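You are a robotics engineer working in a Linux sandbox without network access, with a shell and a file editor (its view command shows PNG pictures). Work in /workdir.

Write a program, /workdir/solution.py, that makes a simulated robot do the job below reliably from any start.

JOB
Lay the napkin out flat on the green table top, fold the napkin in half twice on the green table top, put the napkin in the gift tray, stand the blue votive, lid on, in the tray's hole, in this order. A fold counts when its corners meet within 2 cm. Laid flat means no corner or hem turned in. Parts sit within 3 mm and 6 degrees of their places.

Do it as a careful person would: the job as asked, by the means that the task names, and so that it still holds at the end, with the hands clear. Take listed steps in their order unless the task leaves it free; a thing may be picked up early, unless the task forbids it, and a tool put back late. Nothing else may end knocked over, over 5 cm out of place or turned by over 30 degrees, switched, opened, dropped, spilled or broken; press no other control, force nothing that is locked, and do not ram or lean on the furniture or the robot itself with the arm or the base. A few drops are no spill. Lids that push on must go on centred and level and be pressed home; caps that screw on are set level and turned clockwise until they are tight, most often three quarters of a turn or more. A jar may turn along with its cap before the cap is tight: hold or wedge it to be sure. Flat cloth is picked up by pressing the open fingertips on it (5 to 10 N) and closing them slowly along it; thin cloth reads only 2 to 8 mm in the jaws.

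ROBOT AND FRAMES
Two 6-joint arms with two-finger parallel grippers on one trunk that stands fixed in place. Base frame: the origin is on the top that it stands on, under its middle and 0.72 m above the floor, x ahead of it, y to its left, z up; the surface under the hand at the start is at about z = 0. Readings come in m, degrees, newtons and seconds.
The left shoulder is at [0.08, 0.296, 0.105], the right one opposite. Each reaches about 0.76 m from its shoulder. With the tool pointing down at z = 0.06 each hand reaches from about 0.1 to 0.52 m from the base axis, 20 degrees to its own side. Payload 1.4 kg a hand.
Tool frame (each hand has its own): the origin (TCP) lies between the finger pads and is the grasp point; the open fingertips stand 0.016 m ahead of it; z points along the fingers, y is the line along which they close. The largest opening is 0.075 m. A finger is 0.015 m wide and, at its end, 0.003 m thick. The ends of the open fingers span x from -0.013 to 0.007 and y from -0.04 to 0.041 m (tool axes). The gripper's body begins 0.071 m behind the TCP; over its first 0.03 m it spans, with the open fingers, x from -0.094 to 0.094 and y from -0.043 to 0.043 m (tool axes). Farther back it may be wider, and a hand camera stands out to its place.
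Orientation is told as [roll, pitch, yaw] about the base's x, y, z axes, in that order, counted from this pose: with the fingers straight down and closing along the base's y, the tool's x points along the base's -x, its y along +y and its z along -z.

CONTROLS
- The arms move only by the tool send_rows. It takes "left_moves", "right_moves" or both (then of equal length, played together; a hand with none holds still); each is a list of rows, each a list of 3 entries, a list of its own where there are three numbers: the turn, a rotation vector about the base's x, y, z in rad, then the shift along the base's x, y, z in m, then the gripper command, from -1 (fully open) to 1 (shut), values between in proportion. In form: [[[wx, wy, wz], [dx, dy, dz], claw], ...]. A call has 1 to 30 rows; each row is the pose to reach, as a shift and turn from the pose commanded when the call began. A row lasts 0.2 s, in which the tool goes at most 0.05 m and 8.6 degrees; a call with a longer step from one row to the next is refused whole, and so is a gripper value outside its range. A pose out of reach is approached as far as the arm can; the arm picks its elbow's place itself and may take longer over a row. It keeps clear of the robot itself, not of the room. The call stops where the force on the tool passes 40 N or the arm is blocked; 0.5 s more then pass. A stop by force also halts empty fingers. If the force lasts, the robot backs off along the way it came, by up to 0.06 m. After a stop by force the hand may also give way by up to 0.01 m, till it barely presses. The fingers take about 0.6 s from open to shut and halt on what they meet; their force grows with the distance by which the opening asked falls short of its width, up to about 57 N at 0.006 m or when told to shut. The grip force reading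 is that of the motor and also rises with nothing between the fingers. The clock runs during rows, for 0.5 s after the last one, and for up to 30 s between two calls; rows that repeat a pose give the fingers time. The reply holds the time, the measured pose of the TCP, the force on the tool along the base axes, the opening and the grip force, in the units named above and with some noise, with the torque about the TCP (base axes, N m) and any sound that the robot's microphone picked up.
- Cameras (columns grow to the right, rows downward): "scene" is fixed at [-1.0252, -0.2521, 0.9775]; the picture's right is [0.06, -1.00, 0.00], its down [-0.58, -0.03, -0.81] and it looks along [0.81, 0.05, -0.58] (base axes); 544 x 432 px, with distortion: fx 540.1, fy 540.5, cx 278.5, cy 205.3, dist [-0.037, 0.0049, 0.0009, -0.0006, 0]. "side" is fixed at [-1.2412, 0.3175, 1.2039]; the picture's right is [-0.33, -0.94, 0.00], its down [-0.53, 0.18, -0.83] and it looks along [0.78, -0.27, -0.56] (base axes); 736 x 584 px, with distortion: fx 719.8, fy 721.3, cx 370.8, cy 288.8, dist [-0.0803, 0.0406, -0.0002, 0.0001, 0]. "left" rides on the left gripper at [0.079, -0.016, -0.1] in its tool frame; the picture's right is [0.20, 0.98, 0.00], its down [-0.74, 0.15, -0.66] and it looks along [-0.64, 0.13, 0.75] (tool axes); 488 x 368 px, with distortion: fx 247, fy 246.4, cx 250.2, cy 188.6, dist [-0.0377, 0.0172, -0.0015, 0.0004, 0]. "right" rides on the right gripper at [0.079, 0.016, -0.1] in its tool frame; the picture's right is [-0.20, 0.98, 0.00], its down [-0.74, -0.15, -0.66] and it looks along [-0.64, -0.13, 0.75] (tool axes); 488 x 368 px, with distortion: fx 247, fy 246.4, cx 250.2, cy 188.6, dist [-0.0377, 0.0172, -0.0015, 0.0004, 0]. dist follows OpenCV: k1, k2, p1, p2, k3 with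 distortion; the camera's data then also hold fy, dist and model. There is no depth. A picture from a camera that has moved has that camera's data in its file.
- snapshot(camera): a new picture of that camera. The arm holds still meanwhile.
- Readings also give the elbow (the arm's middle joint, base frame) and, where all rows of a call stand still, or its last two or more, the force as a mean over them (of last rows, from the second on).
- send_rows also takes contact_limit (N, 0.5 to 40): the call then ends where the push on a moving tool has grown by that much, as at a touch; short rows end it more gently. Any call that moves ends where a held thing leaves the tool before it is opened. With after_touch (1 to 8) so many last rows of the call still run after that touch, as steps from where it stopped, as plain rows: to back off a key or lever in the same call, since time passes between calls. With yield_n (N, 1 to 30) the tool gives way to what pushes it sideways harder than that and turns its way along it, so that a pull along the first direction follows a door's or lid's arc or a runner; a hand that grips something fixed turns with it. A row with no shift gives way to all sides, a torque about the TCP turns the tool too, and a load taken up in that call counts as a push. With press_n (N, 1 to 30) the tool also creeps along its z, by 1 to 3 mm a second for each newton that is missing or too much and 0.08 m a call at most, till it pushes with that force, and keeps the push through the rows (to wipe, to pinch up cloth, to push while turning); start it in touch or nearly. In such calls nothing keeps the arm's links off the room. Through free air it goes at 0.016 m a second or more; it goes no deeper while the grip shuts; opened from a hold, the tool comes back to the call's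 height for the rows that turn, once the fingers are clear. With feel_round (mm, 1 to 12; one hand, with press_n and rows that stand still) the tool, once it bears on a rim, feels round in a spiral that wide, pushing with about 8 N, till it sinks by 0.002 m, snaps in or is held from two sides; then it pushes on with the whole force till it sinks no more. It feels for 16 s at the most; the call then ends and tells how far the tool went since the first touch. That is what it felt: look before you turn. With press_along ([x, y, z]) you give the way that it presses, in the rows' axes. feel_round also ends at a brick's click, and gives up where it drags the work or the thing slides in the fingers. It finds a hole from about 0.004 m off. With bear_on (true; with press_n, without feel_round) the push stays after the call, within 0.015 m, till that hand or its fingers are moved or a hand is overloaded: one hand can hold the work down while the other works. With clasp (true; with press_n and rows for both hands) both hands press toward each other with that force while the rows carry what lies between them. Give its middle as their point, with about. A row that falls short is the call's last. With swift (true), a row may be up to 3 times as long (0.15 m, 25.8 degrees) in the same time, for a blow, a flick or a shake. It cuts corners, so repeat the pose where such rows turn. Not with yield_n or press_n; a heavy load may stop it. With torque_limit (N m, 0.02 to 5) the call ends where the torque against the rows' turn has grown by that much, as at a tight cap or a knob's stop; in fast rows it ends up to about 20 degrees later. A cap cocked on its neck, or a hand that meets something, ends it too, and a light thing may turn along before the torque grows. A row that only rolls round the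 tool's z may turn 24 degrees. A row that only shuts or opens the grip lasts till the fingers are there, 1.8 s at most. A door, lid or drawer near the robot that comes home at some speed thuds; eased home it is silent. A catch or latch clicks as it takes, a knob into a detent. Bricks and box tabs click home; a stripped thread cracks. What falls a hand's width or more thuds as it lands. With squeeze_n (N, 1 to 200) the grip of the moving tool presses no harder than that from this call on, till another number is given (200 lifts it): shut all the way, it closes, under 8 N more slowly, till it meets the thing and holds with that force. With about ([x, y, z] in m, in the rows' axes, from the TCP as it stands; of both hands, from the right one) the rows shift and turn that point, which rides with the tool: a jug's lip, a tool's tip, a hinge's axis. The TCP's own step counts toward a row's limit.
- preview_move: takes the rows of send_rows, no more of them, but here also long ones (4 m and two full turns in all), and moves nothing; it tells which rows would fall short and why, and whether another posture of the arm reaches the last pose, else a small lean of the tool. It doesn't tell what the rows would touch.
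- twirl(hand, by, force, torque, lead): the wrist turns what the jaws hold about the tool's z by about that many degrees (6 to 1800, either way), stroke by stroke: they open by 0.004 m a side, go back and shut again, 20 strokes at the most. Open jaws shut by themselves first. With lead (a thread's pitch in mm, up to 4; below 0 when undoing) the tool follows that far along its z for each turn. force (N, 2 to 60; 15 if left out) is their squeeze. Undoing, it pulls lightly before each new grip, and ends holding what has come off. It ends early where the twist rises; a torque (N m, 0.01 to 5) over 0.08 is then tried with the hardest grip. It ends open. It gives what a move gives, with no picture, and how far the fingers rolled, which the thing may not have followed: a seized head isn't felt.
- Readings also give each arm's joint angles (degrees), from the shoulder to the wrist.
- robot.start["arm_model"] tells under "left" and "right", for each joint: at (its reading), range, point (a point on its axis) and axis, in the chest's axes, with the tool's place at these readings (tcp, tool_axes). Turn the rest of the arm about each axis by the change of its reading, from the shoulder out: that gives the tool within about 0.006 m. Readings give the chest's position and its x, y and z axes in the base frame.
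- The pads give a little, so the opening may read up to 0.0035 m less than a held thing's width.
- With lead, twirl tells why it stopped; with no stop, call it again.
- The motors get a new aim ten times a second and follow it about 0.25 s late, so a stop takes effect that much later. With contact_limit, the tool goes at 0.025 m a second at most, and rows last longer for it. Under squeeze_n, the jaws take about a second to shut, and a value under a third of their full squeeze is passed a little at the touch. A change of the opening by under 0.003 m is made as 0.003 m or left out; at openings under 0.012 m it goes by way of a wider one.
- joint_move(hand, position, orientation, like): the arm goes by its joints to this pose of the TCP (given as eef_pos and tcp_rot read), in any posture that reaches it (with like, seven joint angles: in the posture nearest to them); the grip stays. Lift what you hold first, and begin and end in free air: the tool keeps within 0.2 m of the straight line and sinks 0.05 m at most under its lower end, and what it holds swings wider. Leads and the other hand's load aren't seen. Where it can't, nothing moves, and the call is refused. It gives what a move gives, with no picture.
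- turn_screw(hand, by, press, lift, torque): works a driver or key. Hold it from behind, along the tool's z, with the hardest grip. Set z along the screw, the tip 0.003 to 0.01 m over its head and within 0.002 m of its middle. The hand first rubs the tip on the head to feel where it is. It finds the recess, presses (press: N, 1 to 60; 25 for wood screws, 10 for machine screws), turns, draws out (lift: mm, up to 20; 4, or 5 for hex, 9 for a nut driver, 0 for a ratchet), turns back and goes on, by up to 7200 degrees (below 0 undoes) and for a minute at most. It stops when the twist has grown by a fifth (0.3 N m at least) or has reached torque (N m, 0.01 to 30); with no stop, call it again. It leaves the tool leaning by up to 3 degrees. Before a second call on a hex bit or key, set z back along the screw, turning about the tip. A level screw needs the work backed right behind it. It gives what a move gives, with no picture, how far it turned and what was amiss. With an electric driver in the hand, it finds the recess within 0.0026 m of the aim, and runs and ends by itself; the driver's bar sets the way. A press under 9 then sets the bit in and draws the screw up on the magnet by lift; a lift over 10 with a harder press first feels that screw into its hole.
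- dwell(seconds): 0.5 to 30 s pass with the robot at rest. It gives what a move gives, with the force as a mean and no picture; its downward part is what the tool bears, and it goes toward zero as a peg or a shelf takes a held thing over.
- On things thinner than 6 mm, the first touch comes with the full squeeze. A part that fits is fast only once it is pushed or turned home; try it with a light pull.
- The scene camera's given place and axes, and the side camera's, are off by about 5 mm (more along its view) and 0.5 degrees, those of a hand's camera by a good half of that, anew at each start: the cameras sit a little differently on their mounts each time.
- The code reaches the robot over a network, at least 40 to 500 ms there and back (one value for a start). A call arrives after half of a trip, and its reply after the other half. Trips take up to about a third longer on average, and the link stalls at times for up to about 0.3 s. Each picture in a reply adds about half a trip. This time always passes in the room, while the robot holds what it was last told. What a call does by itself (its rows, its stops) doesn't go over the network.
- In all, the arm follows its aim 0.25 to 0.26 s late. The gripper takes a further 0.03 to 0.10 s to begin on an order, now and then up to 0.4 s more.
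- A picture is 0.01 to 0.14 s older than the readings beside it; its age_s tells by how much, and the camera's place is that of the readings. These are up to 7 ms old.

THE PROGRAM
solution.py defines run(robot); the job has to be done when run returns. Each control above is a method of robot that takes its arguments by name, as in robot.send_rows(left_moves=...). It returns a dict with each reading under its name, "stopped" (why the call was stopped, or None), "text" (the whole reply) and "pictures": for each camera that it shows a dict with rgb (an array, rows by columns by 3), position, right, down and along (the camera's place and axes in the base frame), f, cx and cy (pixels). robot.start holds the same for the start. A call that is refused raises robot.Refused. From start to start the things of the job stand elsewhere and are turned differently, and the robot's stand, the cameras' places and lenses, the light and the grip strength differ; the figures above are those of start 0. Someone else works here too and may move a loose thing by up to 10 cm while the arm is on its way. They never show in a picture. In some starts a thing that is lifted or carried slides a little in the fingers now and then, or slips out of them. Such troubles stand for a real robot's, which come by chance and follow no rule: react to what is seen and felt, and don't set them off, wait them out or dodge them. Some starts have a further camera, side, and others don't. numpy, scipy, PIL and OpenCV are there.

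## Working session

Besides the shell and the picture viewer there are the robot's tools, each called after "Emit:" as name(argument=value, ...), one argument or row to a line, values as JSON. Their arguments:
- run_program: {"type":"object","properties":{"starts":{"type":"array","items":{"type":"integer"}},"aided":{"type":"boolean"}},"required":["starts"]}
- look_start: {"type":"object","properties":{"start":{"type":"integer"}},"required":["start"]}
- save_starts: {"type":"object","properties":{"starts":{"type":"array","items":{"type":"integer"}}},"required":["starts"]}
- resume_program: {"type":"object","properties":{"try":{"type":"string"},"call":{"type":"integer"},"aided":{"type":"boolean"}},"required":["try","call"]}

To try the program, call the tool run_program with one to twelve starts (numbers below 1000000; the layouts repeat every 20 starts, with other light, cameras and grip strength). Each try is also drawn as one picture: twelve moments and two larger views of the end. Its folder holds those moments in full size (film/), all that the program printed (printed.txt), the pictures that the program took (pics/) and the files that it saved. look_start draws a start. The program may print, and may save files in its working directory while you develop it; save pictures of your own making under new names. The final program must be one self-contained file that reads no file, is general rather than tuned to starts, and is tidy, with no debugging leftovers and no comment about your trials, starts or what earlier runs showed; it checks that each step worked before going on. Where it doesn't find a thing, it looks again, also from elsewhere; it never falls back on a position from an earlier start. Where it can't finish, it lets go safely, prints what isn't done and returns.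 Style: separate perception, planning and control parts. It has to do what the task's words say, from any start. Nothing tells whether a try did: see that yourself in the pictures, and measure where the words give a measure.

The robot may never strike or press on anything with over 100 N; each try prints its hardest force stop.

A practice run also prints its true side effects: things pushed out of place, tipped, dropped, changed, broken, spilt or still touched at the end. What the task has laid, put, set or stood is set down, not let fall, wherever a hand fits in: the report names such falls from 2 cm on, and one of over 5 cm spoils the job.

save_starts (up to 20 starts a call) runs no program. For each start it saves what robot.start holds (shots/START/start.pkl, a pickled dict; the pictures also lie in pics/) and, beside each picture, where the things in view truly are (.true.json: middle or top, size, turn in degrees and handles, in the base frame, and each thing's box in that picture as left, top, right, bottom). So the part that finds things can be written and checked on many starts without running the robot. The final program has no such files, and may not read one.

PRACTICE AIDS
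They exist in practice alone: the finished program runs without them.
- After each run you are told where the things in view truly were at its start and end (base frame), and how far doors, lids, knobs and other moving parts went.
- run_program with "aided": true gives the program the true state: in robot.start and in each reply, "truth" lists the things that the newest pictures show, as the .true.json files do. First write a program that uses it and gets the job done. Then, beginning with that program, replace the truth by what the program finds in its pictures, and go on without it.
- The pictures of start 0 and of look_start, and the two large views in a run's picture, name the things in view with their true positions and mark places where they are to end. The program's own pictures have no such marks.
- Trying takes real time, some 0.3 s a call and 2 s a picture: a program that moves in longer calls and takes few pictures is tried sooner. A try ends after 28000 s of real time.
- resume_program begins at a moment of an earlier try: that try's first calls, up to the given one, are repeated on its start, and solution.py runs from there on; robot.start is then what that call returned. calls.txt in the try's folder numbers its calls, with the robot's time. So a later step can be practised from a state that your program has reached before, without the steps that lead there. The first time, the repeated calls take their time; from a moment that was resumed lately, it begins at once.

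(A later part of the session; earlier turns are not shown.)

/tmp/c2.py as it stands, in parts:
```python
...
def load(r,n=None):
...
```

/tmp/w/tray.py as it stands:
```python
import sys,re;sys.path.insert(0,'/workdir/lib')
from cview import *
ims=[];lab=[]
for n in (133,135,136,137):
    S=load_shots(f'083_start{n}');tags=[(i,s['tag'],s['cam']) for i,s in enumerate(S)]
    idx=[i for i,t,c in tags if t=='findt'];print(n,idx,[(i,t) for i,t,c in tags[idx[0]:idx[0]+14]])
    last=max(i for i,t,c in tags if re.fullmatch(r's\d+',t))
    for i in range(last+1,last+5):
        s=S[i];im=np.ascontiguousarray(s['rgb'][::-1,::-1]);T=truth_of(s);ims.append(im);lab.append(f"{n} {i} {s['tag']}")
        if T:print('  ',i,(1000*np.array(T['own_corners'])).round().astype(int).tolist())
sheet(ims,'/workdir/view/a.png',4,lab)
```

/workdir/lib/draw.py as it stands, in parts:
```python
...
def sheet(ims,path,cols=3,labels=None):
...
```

View /workdir/view/a.png

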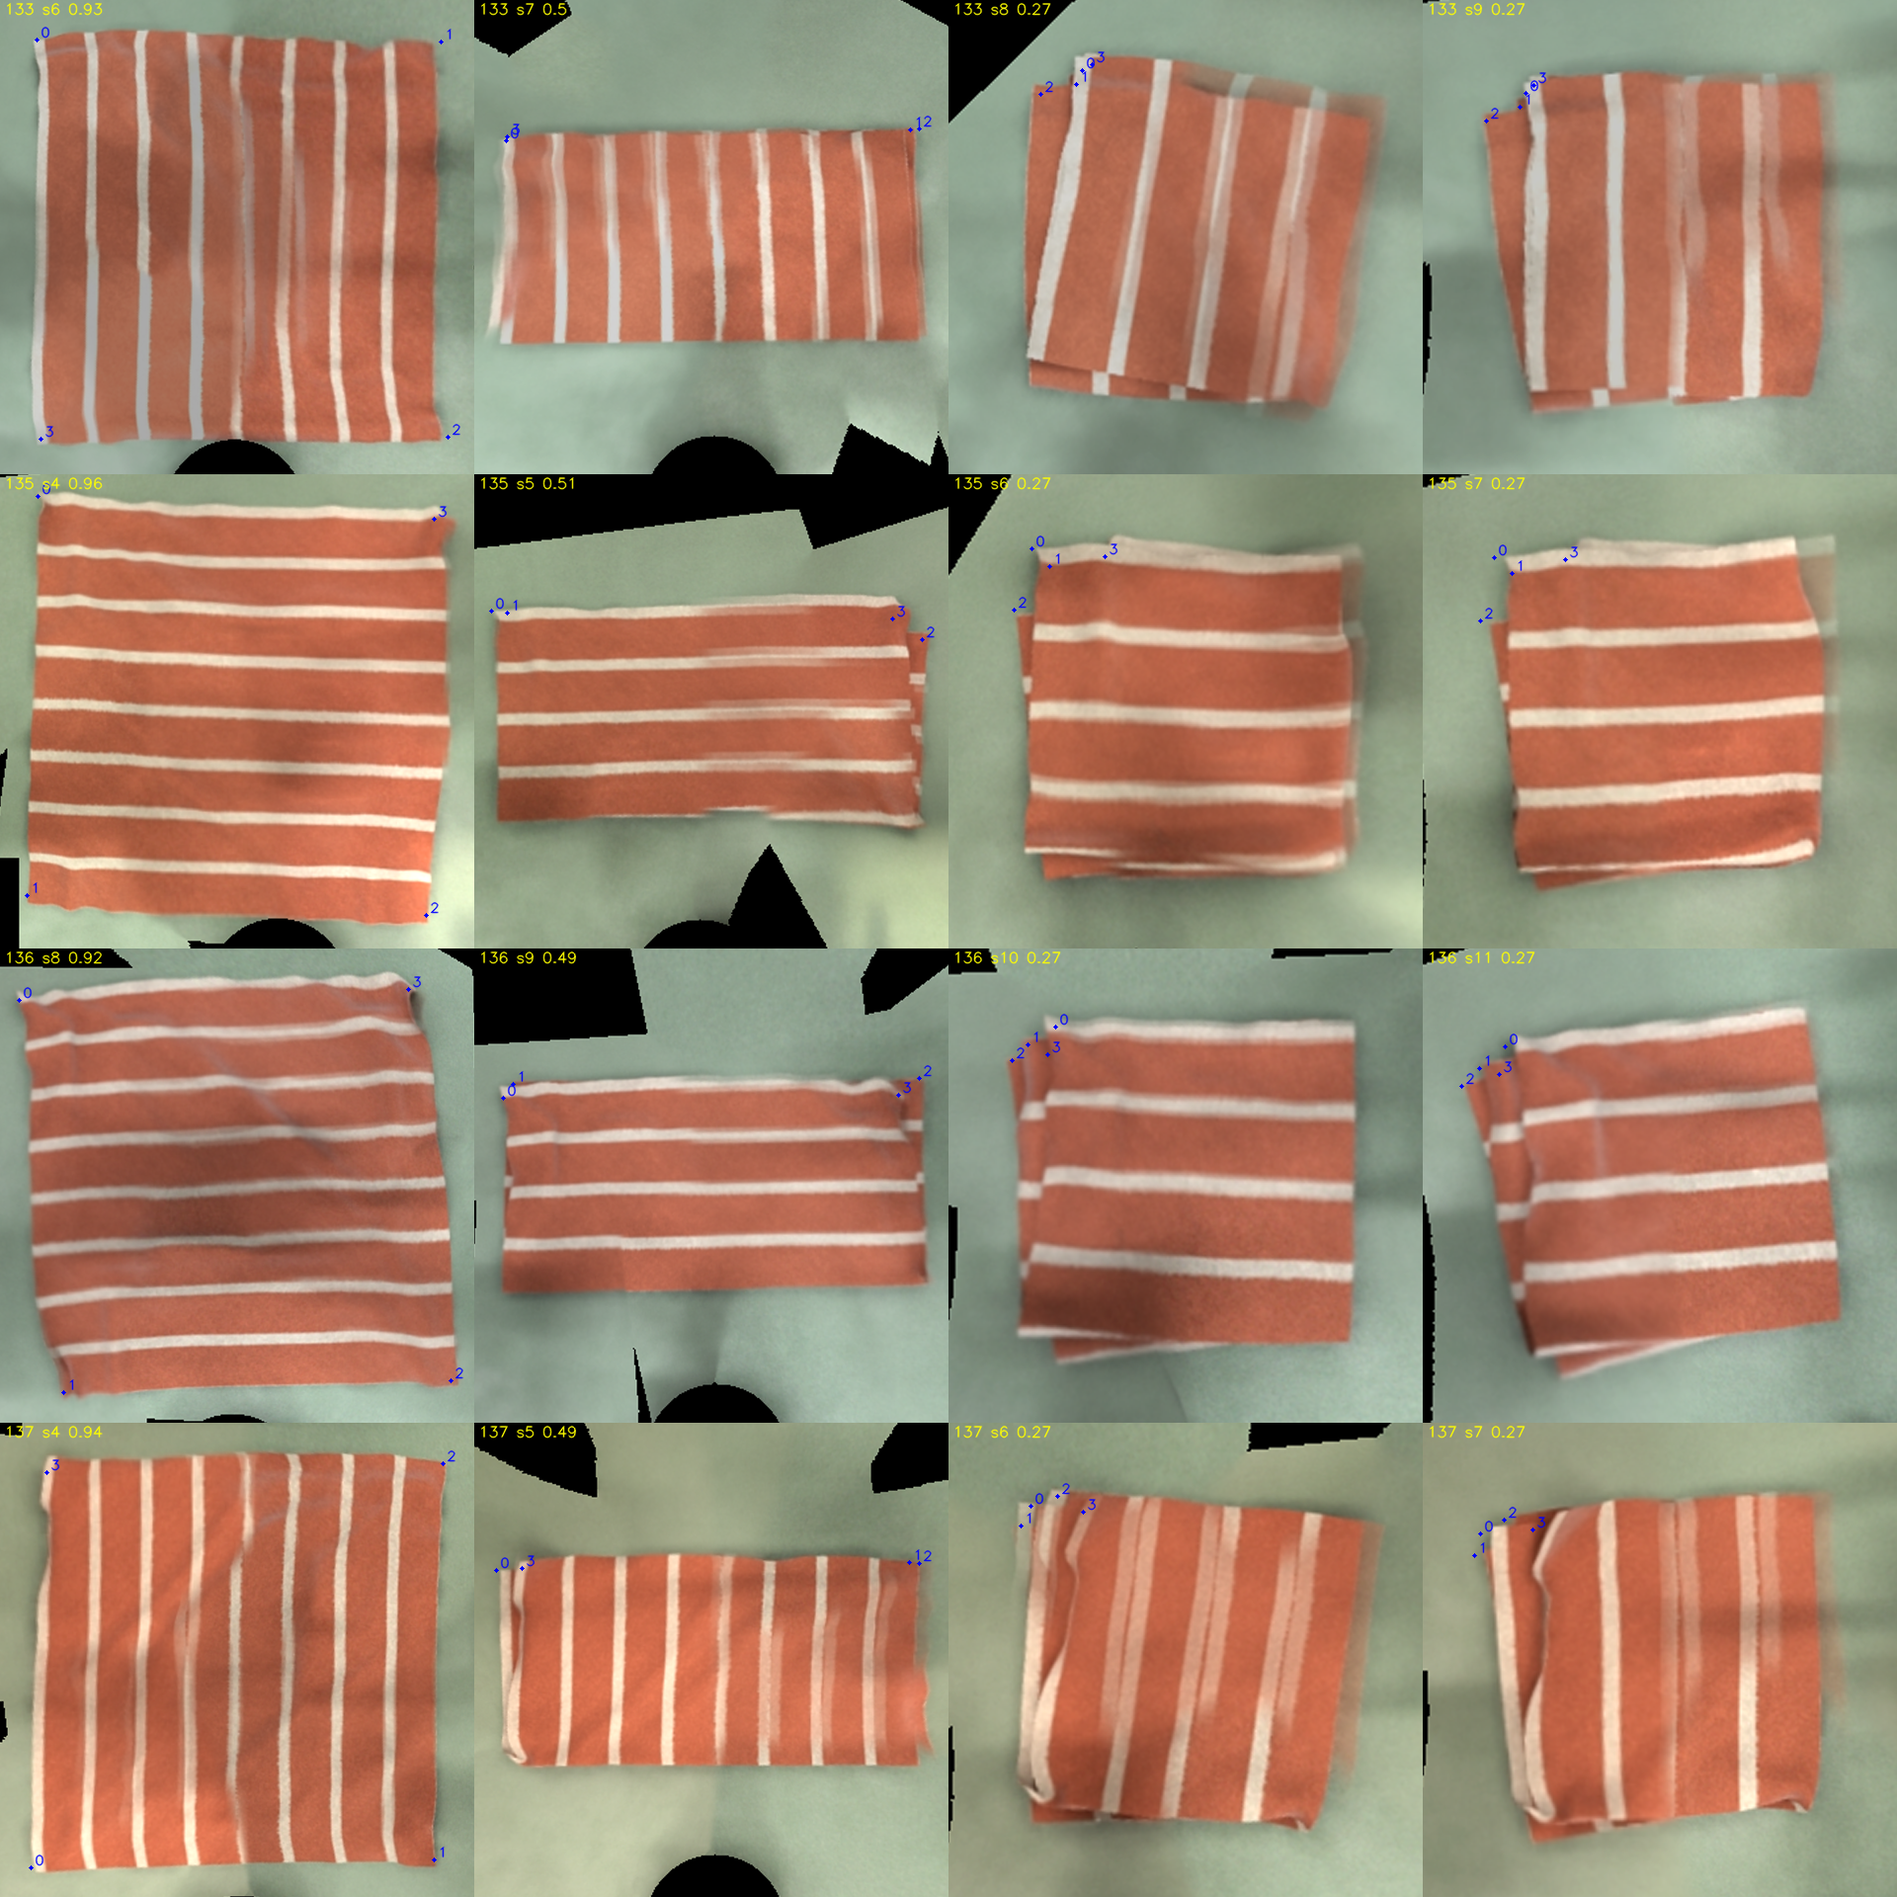

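```bash
cd /workdir; sed -i "s/s\['rgb'\]/view_of(s).rgb/; s/;print(n,idx.*$//" /tmp/w/tray.py; python /tmp/w/tray.py; cat lib/dev.py | head -60
```

```text
   53 [[321, -136, 5], [314, -133, 2], [307, -116, 1], [325, -140, 1]]
   54 [[309, -290, 3], [302, -286, 2], [295, -269, 1], [312, -294, 1]]
   55 [[276, -641, 15], [227, -639, 6], [274, -630, 6], [282, -655, 7]]
   56 [[276, -641, 15], [227, -639, 6], [274, -630, 6], [282, -655, 7]]
   43 [[326, -122, 5], [318, -131, 1], [294, -115, 1], [325, -158, 6]]
   44 [[312, -275, 4], [304, -284, 1], [281, -268, 1], [311, -311, 5]]
   45 [[276, -630, 13], [275, -646, 9], [262, -633, 7], [205, -638, 6]]
   46 [[276, -630, 13], [275, -646, 9], [262, -633, 7], [205, -638, 6]]
   64 [[306, -123, 18], [295, -110, 6], [286, -101, 1], [292, -120, 2]]
   65 [[314, -294, 11], [302, -278, 3], [295, -268, 1], [298, -287, 1]]
   66 [[296, -668, 22], [293, -656, 12], [290, -641, 6], [260, -644, 6]]
   67 [[296, -668, 22], [293, -656, 12], [290, -641, 6], [260, -644, 6]]
   40 [[308, -114, 8], [297, -111, 5], [315, -126, 1], [310, -141, 31]]
   41 [[320, -284, 5], [310, -278, 4], [328, -297, 1], [327, -307, 22]]
   42 [[300, -647, 10], [291, -653, 6], [233, -627, 7], [302, -666, 11]]
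   43 [[300, -647, 10], [291, -653, 6], [233, -627, 7], [302, -666, 11]]
import pickle, glob, numpy as np, builtins, time, copy
for f in sorted(glob.glob('/workdir/src/[a-y]_*.py')): exec(compile(open(f).read(),f,'exec'))
np.set_printoptions(precision=3,suppress=True,linewidth=170)
S0=pickle.load(open('/workdir/shots/0/start.pkl','rb'));MODEL=S0['arm_model']
R=np.radians
def log(*a,**k):
    with open('log.txt','a') as f: builtins.print(*a,file=f,**k)
def slim(r): return {k:v for k,v in r.items() if k not in('pictures','text','arm_model','truth')}
class DevEyes(Eyes):
    """saves every prepared view"""
    def __init__(s,m,start): s.shots=[];s.tag='start';s.truth=start.get('truth');super().__init__(m,start)
    def picture(s,c):
        r=s.motion.robot.snapshot(camera=c);s.truth=r.get('truth');return s._prepare(c,r['pictures'][c])
    def _prepare(s,c,p):
        v=super()._prepare(c,p)
        rec=dict(cam=c,tag=s.tag,pic=p,truth=s.truth,state=slim(s.motion.reply),place=v.place,axes=v.axes,free=np.packbits(v.free),tint=v.colours.tint)
        with open('shots.pkl','ab') as f: pickle.dump(rec,f)
        v.index=len(s.shots);s.shots.append(1);return v
    def nap(s):
        for t in s.truth or []:
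            if t['name']=='napkin':return t
def load_shots(run):
    out=[]
    with open(f'/workdir/runs/{run}/shots.pkl','rb') as f:
        while True:
            try: out.append(pickle.load(f))
            except EOFError: break
    return out[0] if isinstance(out[0],list) else out
def view_of(s):
    v=View(s['pic'])
    if 'place' in s:
        v.place,v.axes=s['place'],s['axes'];v.free=np.unpackbits(s['free'])[:v.free.size].reshape(v.free.shape)>0
    v.colours=Colours(v,s.get('tint'));return v
def truth_of(s,name='napkin'):
    for t in s['truth'] or []:
        if t['name']==name and 'centre' in t:return t
def say(m,h,tag=''):
    L=m.reply;log(tag,h,L['clock'],'aim',m.aim(h)[0],'tip',m.tip(h)[0],'F',L[h+'_force'],'open',L[h+'_opening'],L[h+'_gripper_force'],(L['stopped'] or '')[:70])
```

View /workdir/view/a.png

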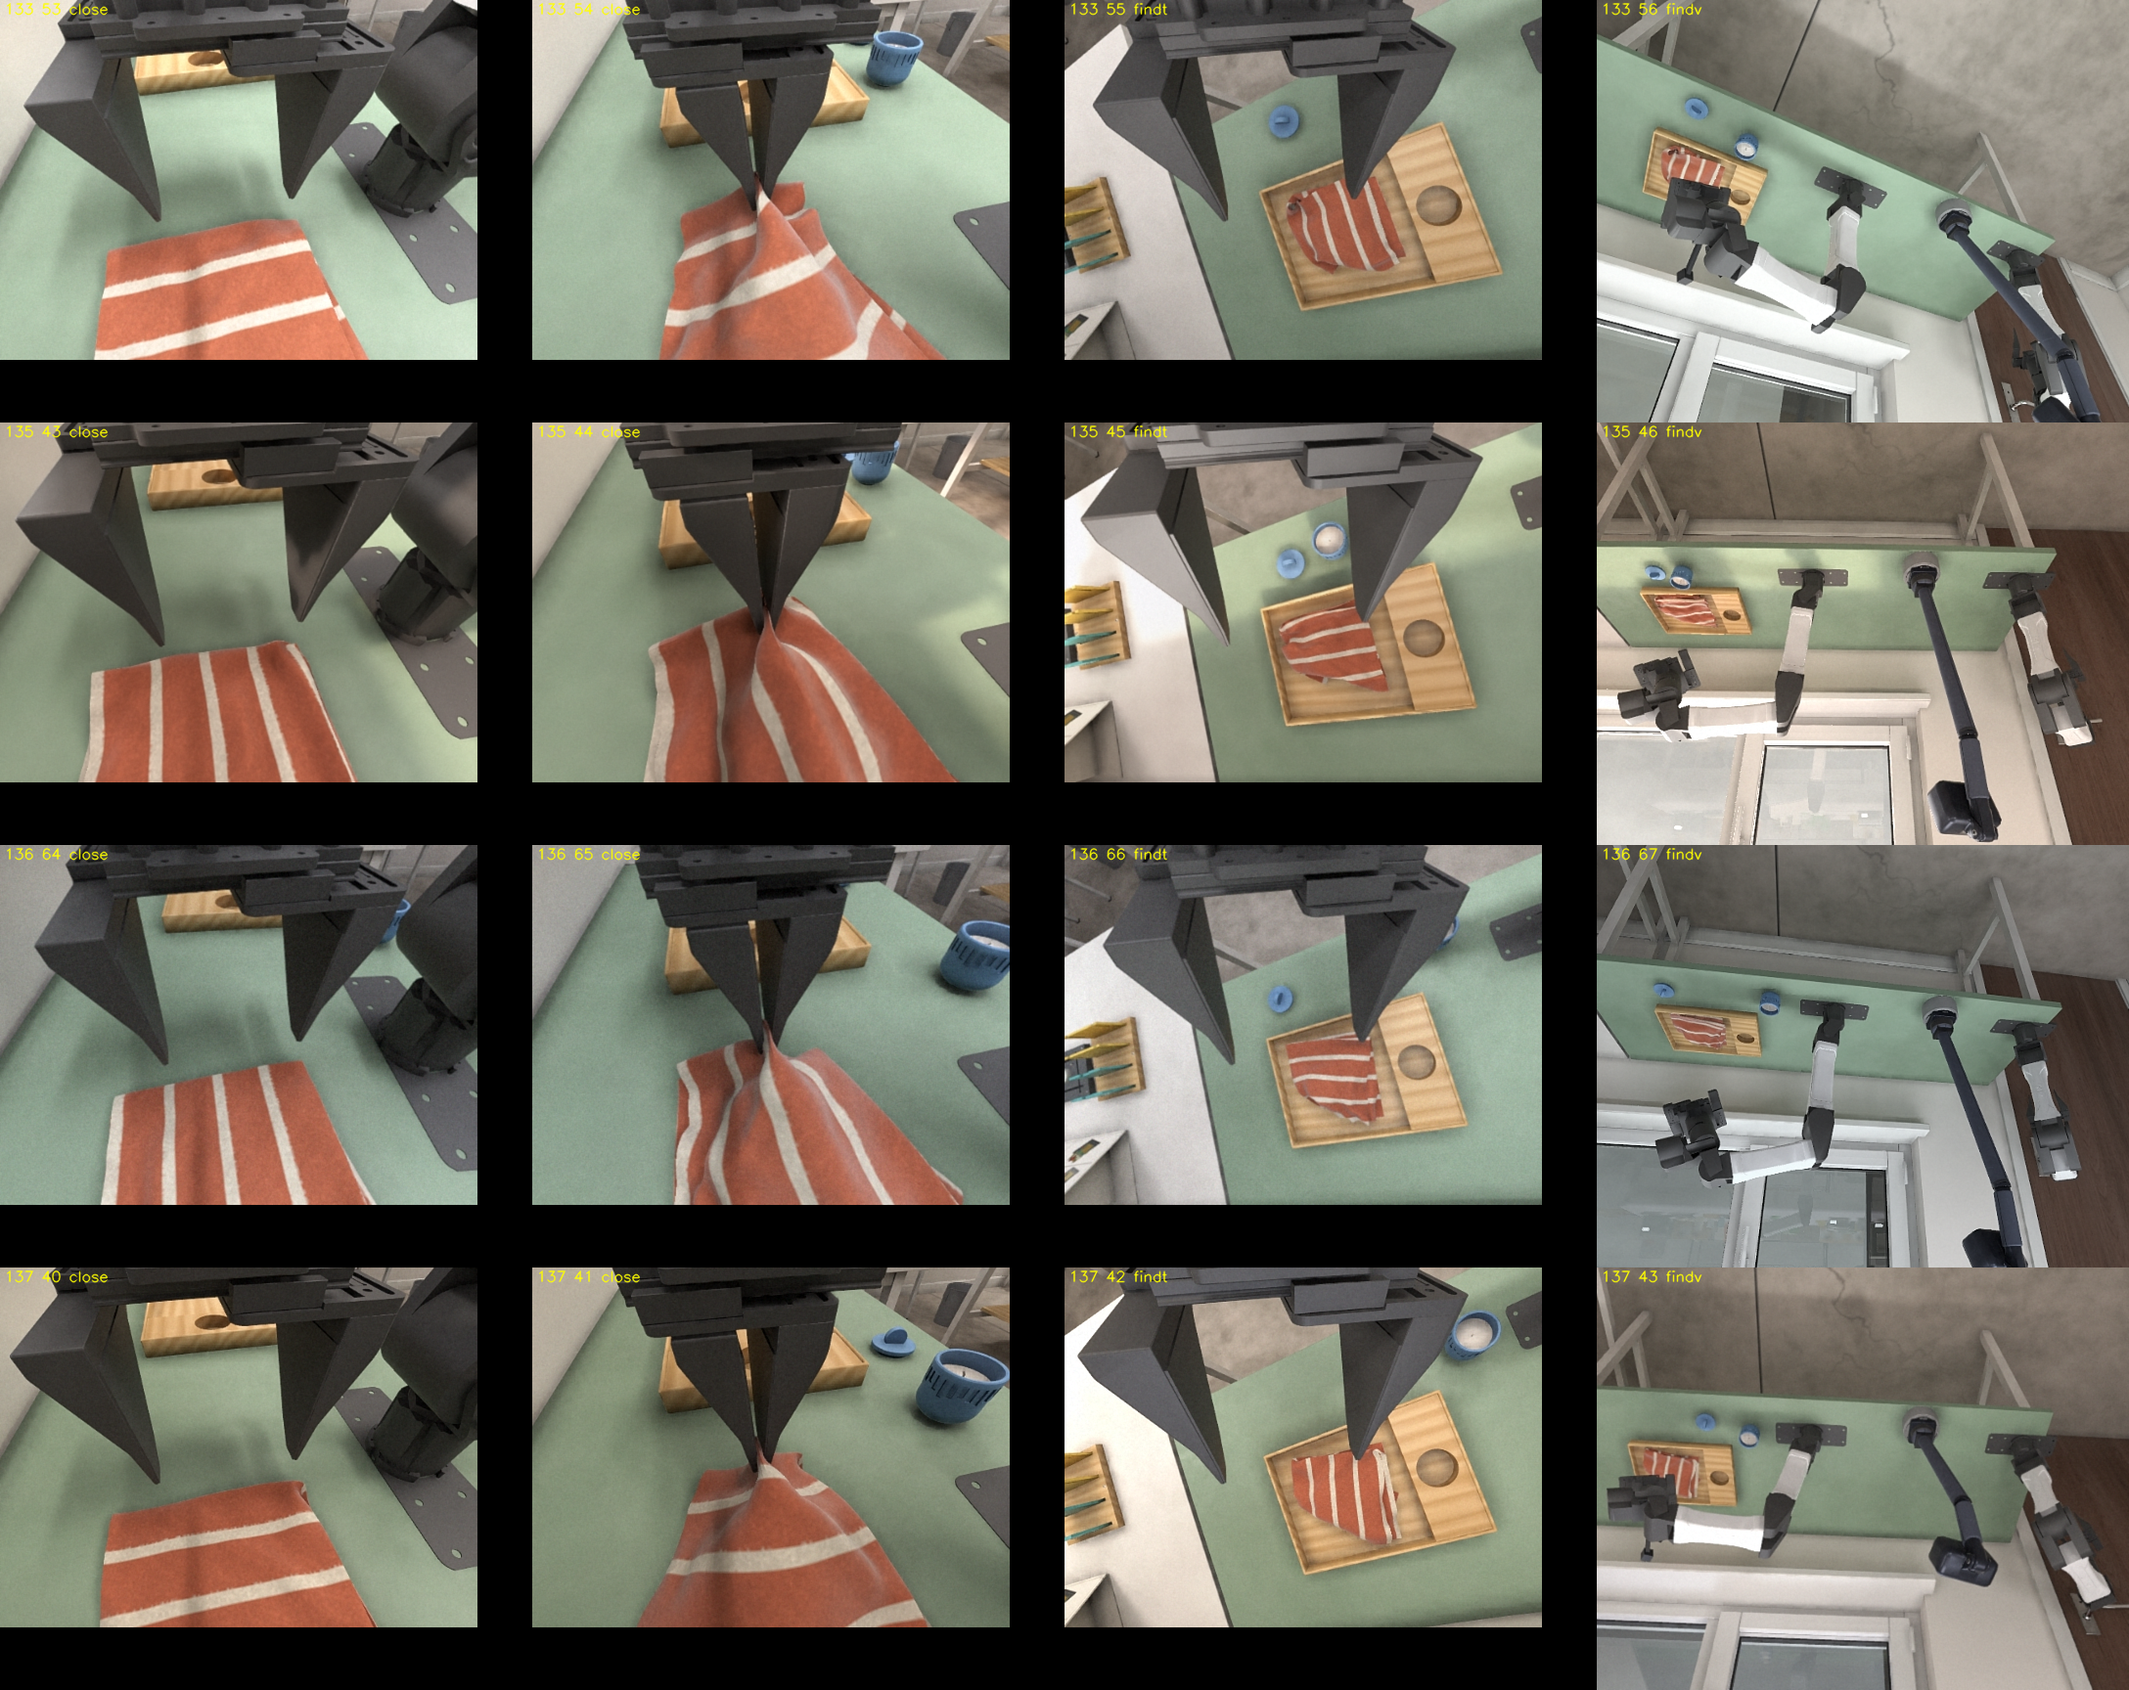

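```bash
cd /workdir
cat > /tmp/w/tucks3.py <<'EOF'
import pickle,sys;sys.path.insert(0,'/workdir/lib')
from cview import *
out=pickle.load(open('/tmp/w/tucks.pkl','rb'));ims=[];lab=[]
for run,rows in out.items():
    for a in rows:
        if a['open']<.85:continue
        for k in range(4):
            if a['sc'][k]<.3:
                c=((a['Q'][k,:2]-a['origin'])*1000).round().astype(int);im=np.pad(a['mos'],((60,60),(60,60),(0,0)))[c[1]+15:c[1]+105,c[0]+15:c[0]+105]
                im=np.ascontiguousarray(cv2.resize(im,(180,180),interpolation=cv2.INTER_CUBIC).transpose(1,0,2)[::-1,::-1]);cv2.circle(im,(90,90),3,(0,0,255),-1)
                ims.append(im);lab.append(f"{run[-3:]}{a['t']}c{k} z{a['Q'][k,2]*1000:.0f}")
print(len(ims));sheet(ims,'/workdir/view/a.png',11,lab)
EOF
python /tmp/w/tucks3.py; grep -A1 "SURVEY s[34]" runs/083_start134/log.txt | cut -c1-200; cat src/c_motion.py
```

```text
116
SURVEY s3 t151 #56 views 4 area 0.96 [306, 310, 302, 300] 0.91 0.99O1:2 0.62W0:3 0.48O0:- 0.08W1:0 0.03W1:3
    true [[90, 133, 8], [98, -147, 2], [356, -195, 1], [357, 94, 23]] [280, 262, 290, 270] 422
--
SURVEY s4 t205 #74 views 4 area 0.99 [311, 310, 305, 310] 0.95 0.96O1:2 0.71W1:0 0.62W0:3 0.39W0:3 0.14W0:3
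    true [[365, 174, 9], [93, 127, 1], [85, -161, 1], [377, -110, 24]] [276, 288, 297, 285] 437
class Move:
    """A goal for one hand: fingertip place, tool axes and opening; what is left out stays."""

    def __init__(self, point=None, axes=None, opening=None):
        self.point = None if point is None else np.asarray(point, float)
        self.axes, self.opening = axes, opening

    @classmethod
    def easy(cls, arm, point, yaw):
        """A move to the point with a yaw as near to that one as the wrist allows."""
        point = np.array(point, float)
        facing = arm.facing(point)
        return cls(point, arm.easy_axes(point, facing + np.clip(wrap(yaw - facing), -1.9, 1.9)))


class Motion:
    """Turns goals into rows, sends them and keeps track of what is commanded."""

    ROW_SHIFT, ROW_TURN, CALL_ROWS = 0.046, np.radians(8.2), 30
    SWIFT = 0.25        # above this speed, rows are three times as long

    def __init__(self, robot, model):
        self.robot = robot
        self.reply = robot.start
        chest = np.array(robot.start["chest position"])
        self.arms = {h: Arm(model[h], chest) for h in HANDS}
        self.commanded = {h: self.read_joints(h) for h in HANDS}
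        self.opening = {h: FULL_OPENING for h in HANDS}

    def reading(self, hand, name):
        return np.array(self.reply[f"{hand}_{name}"], float)

    def read_joints(self, hand):
        """The joint readings, refined by the TCP's reading, which has the finer steps."""
        chain = self.arms[hand].chain
        q = np.radians(self.reading(hand, "joint angles")[JOINTS])
        position, _, points, spins, _ = chain.state(q)
        J = np.cross(spins, position - points).T
        return q + J.T @ np.linalg.solve(J @ J.T + 0.005 * np.eye(3), self.reading(hand, "eef_pos") - position)

    def joints(self, hand):
        return self.read_joints(hand) + self.arms[hand].offset

    def aimed_joints(self, hand):
        return self.commanded[hand] + self.arms[hand].offset

    def tip(self, hand):
        return self.arms[hand].tip(self.joints(hand))

    def aim(self, hand):
        return self.arms[hand].tip(self.aimed_joints(hand))

    def balls(self, hand):
        return self.arms[hand].balls(self.aimed_joints(hand))

    def plan(self, goals, speed=0.18, least_rows=1, start=None):
        """Rows (true joint angles, opening) for each hand along straight legs through its goals,
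        and the worst miss on the way. The speed may be given for each leg."""
        goals = {h: g if isinstance(g, list) else [g] for h, g in goals.items()}
        latest = {h: self.aimed_joints(h) for h in HANDS} | (start or {})
        paths = {h: [(latest[h], self.opening[h])] for h in goals}
        wanted = {h: self.arms[h].tip(latest[h]) for h in goals}
        worst = 0.0
        for leg, pace in enumerate(np.broadcast_to(speed, max(len(g) for g in goals.values()))):
            legs, count, stride = {}, least_rows, 3 if pace > self.SWIFT else 1
            for hand, moves in goals.items():
                move = moves[leg] if leg < len(moves) else Move()
                point, axes = wanted[hand]
                end = (point if move.point is None else move.point, axes if move.axes is None else move.axes)
                axes_at, angle = self._swing(self.arms[hand], point, axes, *end)
                opening = paths[hand][-1][1]
                legs[hand] = (point, end[0], axes_at, opening, opening if move.opening is None else move.opening)
                count = max(count, np.linalg.norm(end[0] - point) / (0.2 * pace), 1.05 * angle / (stride * self.ROW_TURN))
                wanted[hand] = end
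            count, steps = int(np.ceil(count - 1e-6)), 2 * stride - 1       # long rows are solved in several steps
            for step in range(1, count * steps + 1):
                row, share = {}, step / (count * steps)
                for hand, (a, b, axes_at, open_a, open_b) in legs.items():
                    neighbour = self.arms[OTHER[hand]].balls(latest[OTHER[hand]])
                    latest[hand], miss = self.arms[hand].follow(a + (b - a) * share, axes_at(share), latest[hand], neighbour)
                    row[hand] = (latest[hand], open_a + (open_b - open_a) * share)
                    worst = max(worst, miss)
                if step % steps == 0:
                    self._append(paths, row, stride)
        return {h: p[1:] for h, p in paths.items()}, worst

    @staticmethod
    def _swing(arm, start, start_axes, end, end_axes):
        """The tool's axes along a leg, turning the way that the wrist's roll allows, and the angle."""
        def split(point, axes):
            tilt = unit(np.cross(-UP, axes[:, 2])) * np.arccos(np.clip(-axes[2, 2], -1, 1))
            facing = arm.facing(point)
            return tilt, facing + wrap(yaw_of(axes) - facing)
        (tilt_a, yaw_a), (tilt_b, yaw_b) = split(start, start_axes), split(end, end_axes)

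        def axes_at(share):
            return turn(tilt_a + (tilt_b - tilt_a) * share) @ tool_axes(yaw_a + (yaw_b - yaw_a) * share)
        return axes_at, float(np.hypot(np.linalg.norm(tilt_b - tilt_a), yaw_b - yaw_a))

    def _append(self, paths, row, stride=1):
        """Adds a row, in as many parts as the limits on one step ask for."""
        for parts in range(1, 200):
            shares = np.linspace(0, 1, parts + 1)
            steps = {h: np.array([paths[h][-1][0] + (q - paths[h][-1][0]) * s for s in shares]) for h, (q, _) in row.items()}
            poses = [self.arms[h].read_pose(steps[h]) for h in row]
            if all(np.linalg.norm(np.diff(p, axis=0), axis=1).max() <= stride * self.ROW_SHIFT
                   and np.linalg.norm(turn_vector(r[1:] @ np.swapaxes(r[:-1], 1, 2)), axis=1).max() <= stride * self.ROW_TURN
                   for p, r in poses):
                break
        for hand, (_, opening) in row.items():
            before = paths[hand][-1][1]
            paths[hand] += list(zip(steps[hand][1:], before + (opening - before) * shares[1:]))

    def play(self, paths, rest=0, slack=0.018, **options):
        """Sends the rows; returns why they were stopped, or None. The tools may end `slack` off their aims."""
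        paths = {h: p + [p[-1]] * rest for h, p in paths.items()}
        for first in range(0, len(next(iter(paths.values()))), self.CALL_ROWS):
            rows, part = {}, {h: p[first:first + self.CALL_ROWS] for h, p in paths.items()}
            for hand, path in part.items():
                arm = self.arms[hand]
                p0, r0 = arm.chain.pose(self.commanded[hand])
                poses = [(*arm.read_pose(q), opening) for q, opening in path]
                rows[f"{hand}_moves"] = [[turn_vector(r @ r0.T).tolist(), (p - p0).tolist(), claw_for(opening)]
                                         for p, r, opening in poses]
            self.reply = self.robot.send_rows(**rows, **options)
            stopped = self.reply["stopped"]
            for hand, path in part.items():
                self.commanded[hand] = path[-1][0] - self.arms[hand].offset
                self.opening[hand] = path[-1][1]
                if "press_n" not in options and not stopped and self._astray(hand) > slack:
                    stopped = "fell short"
                if self.reply["stopped"] or "out of reach" in self.reply["text"]:
                    self.commanded[hand] = self.read_joints(hand)
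                elif "press_n" in options:
                    self._keep_height(hand)
            if stopped:
                return stopped
        return None

    def _keep_height(self, hand):
        """A press leaves the command at the height where the tool has come to bear."""
        arm, (point, axes) = self.arms[hand], self.aim(hand)
        q = arm.follow(at_height(point, self.tip(hand)[0][2]), axes, self.aimed_joints(hand), None)[0]
        self.commanded[hand] = q - arm.offset

    def _astray(self, hand):
        (point, axes), (aim, aim_axes) = self.tip(hand), self.aim(hand)
        return max(np.linalg.norm(point - aim), 0.18 * np.linalg.norm(turn_vector(axes @ aim_axes.T)))

    def leading(self, hand, point, axes):
        """A move that brings the hand there although its soft joints lag as they do now."""
        (tip, tip_axes), (aim, aim_axes) = self.tip(hand), self.aim(hand)
        return Move(point + at_height(aim - tip, 0.0), aim_axes @ tip_axes.T @ axes)

    def go(self, goals, speed=0.18, least_rows=1, **options):
        """Moves the fingertips along straight legs."""
        paths, miss = self.plan(goals, speed, least_rows)
        if np.max(speed) > self.SWIFT:
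            options["swift"] = True
        return "out of reach" if miss > options.get("slack", 0.015) else self.play(paths, **options)

    def travel(self, postures, opening=None, floor=0.085):
        """Moves hands through free air to postures, by a new way if they are held up. Returns why they did not get there."""
        for berths in ((0.035, 0.012), (0.05, 0.035, 0.012)):
            stopped = self._travel(postures, opening, floor, berths)
            self.commanded.update({h: self.read_joints(h) for h in postures if self._astray(h) > 0.006})
            if stopped != "fell short":
                break
        return stopped

    def _travel(self, postures, opening, floor, berths):
        """The hands rise first if they are low, and move at the same time where that is safe."""
        low = {h: self.arms[h].off_foot(self.aim(h)[0]) for h in postures if self.aim(h)[0][2] < floor}
        rises = {h: [Move(point + UP * 0.008), Move(at_height(point, floor + 0.01))] for h, point in low.items()}
        rises = rises and self.plan(rises, speed=0.22)[0]
        latest = {h: rises[h][-1][0] if h in rises else self.aimed_joints(h) for h in HANDS}
        for berth, order in itertools.product(berths, itertools.permutations(postures)):
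            paths = self._in_turn(order, dict(latest), postures, opening, floor, berth)
            if paths:
                break
        else:
            return "no way"
        if len(paths) == 2:
            (first, lead), (second, follow) = paths.items()
            for delay in range(0, len(lead) + 2, 2):
                paths = self._padded({first: lead, second: follow[:1] * delay + follow})
                q, others = (np.array([row[0] for row in paths[h]]) for h in (first, second))
                room = self.arms[first].room_beside(q, self.arms[second].balls(others))
                if room.min() > min(room[0], room[-1], berth) - 0.003:
                    break
        count = len(next(iter(rises.values()), []))
        return self.play({h: rises.get(h, path[:1] * count) + path[1:] for h, path in paths.items()}, rest=1)

    def _in_turn(self, order, latest, postures, opening, floor, berth):
        """The rows by which the hands reach their postures one after the other; None if there is no way."""
        paths = {h: [(latest[h], self.opening[h])] for h in order}
        for hand in order:
            neighbour = self.arms[OTHER[hand]].balls(latest[OTHER[hand]])
            route = self.arms[hand].route(latest[hand], postures[hand], neighbour, floor, berth)
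            if route is None:
                return None
            for via in route:
                self._append(paths, {hand: (via, self.opening[hand] if opening is None else opening)})
            latest[hand] = postures[hand]
        return paths

    @staticmethod
    def _padded(paths):
        count = max(len(path) for path in paths.values())
        return {h: path + path[-1:] * (count - len(path)) for h, path in paths.items()}
```

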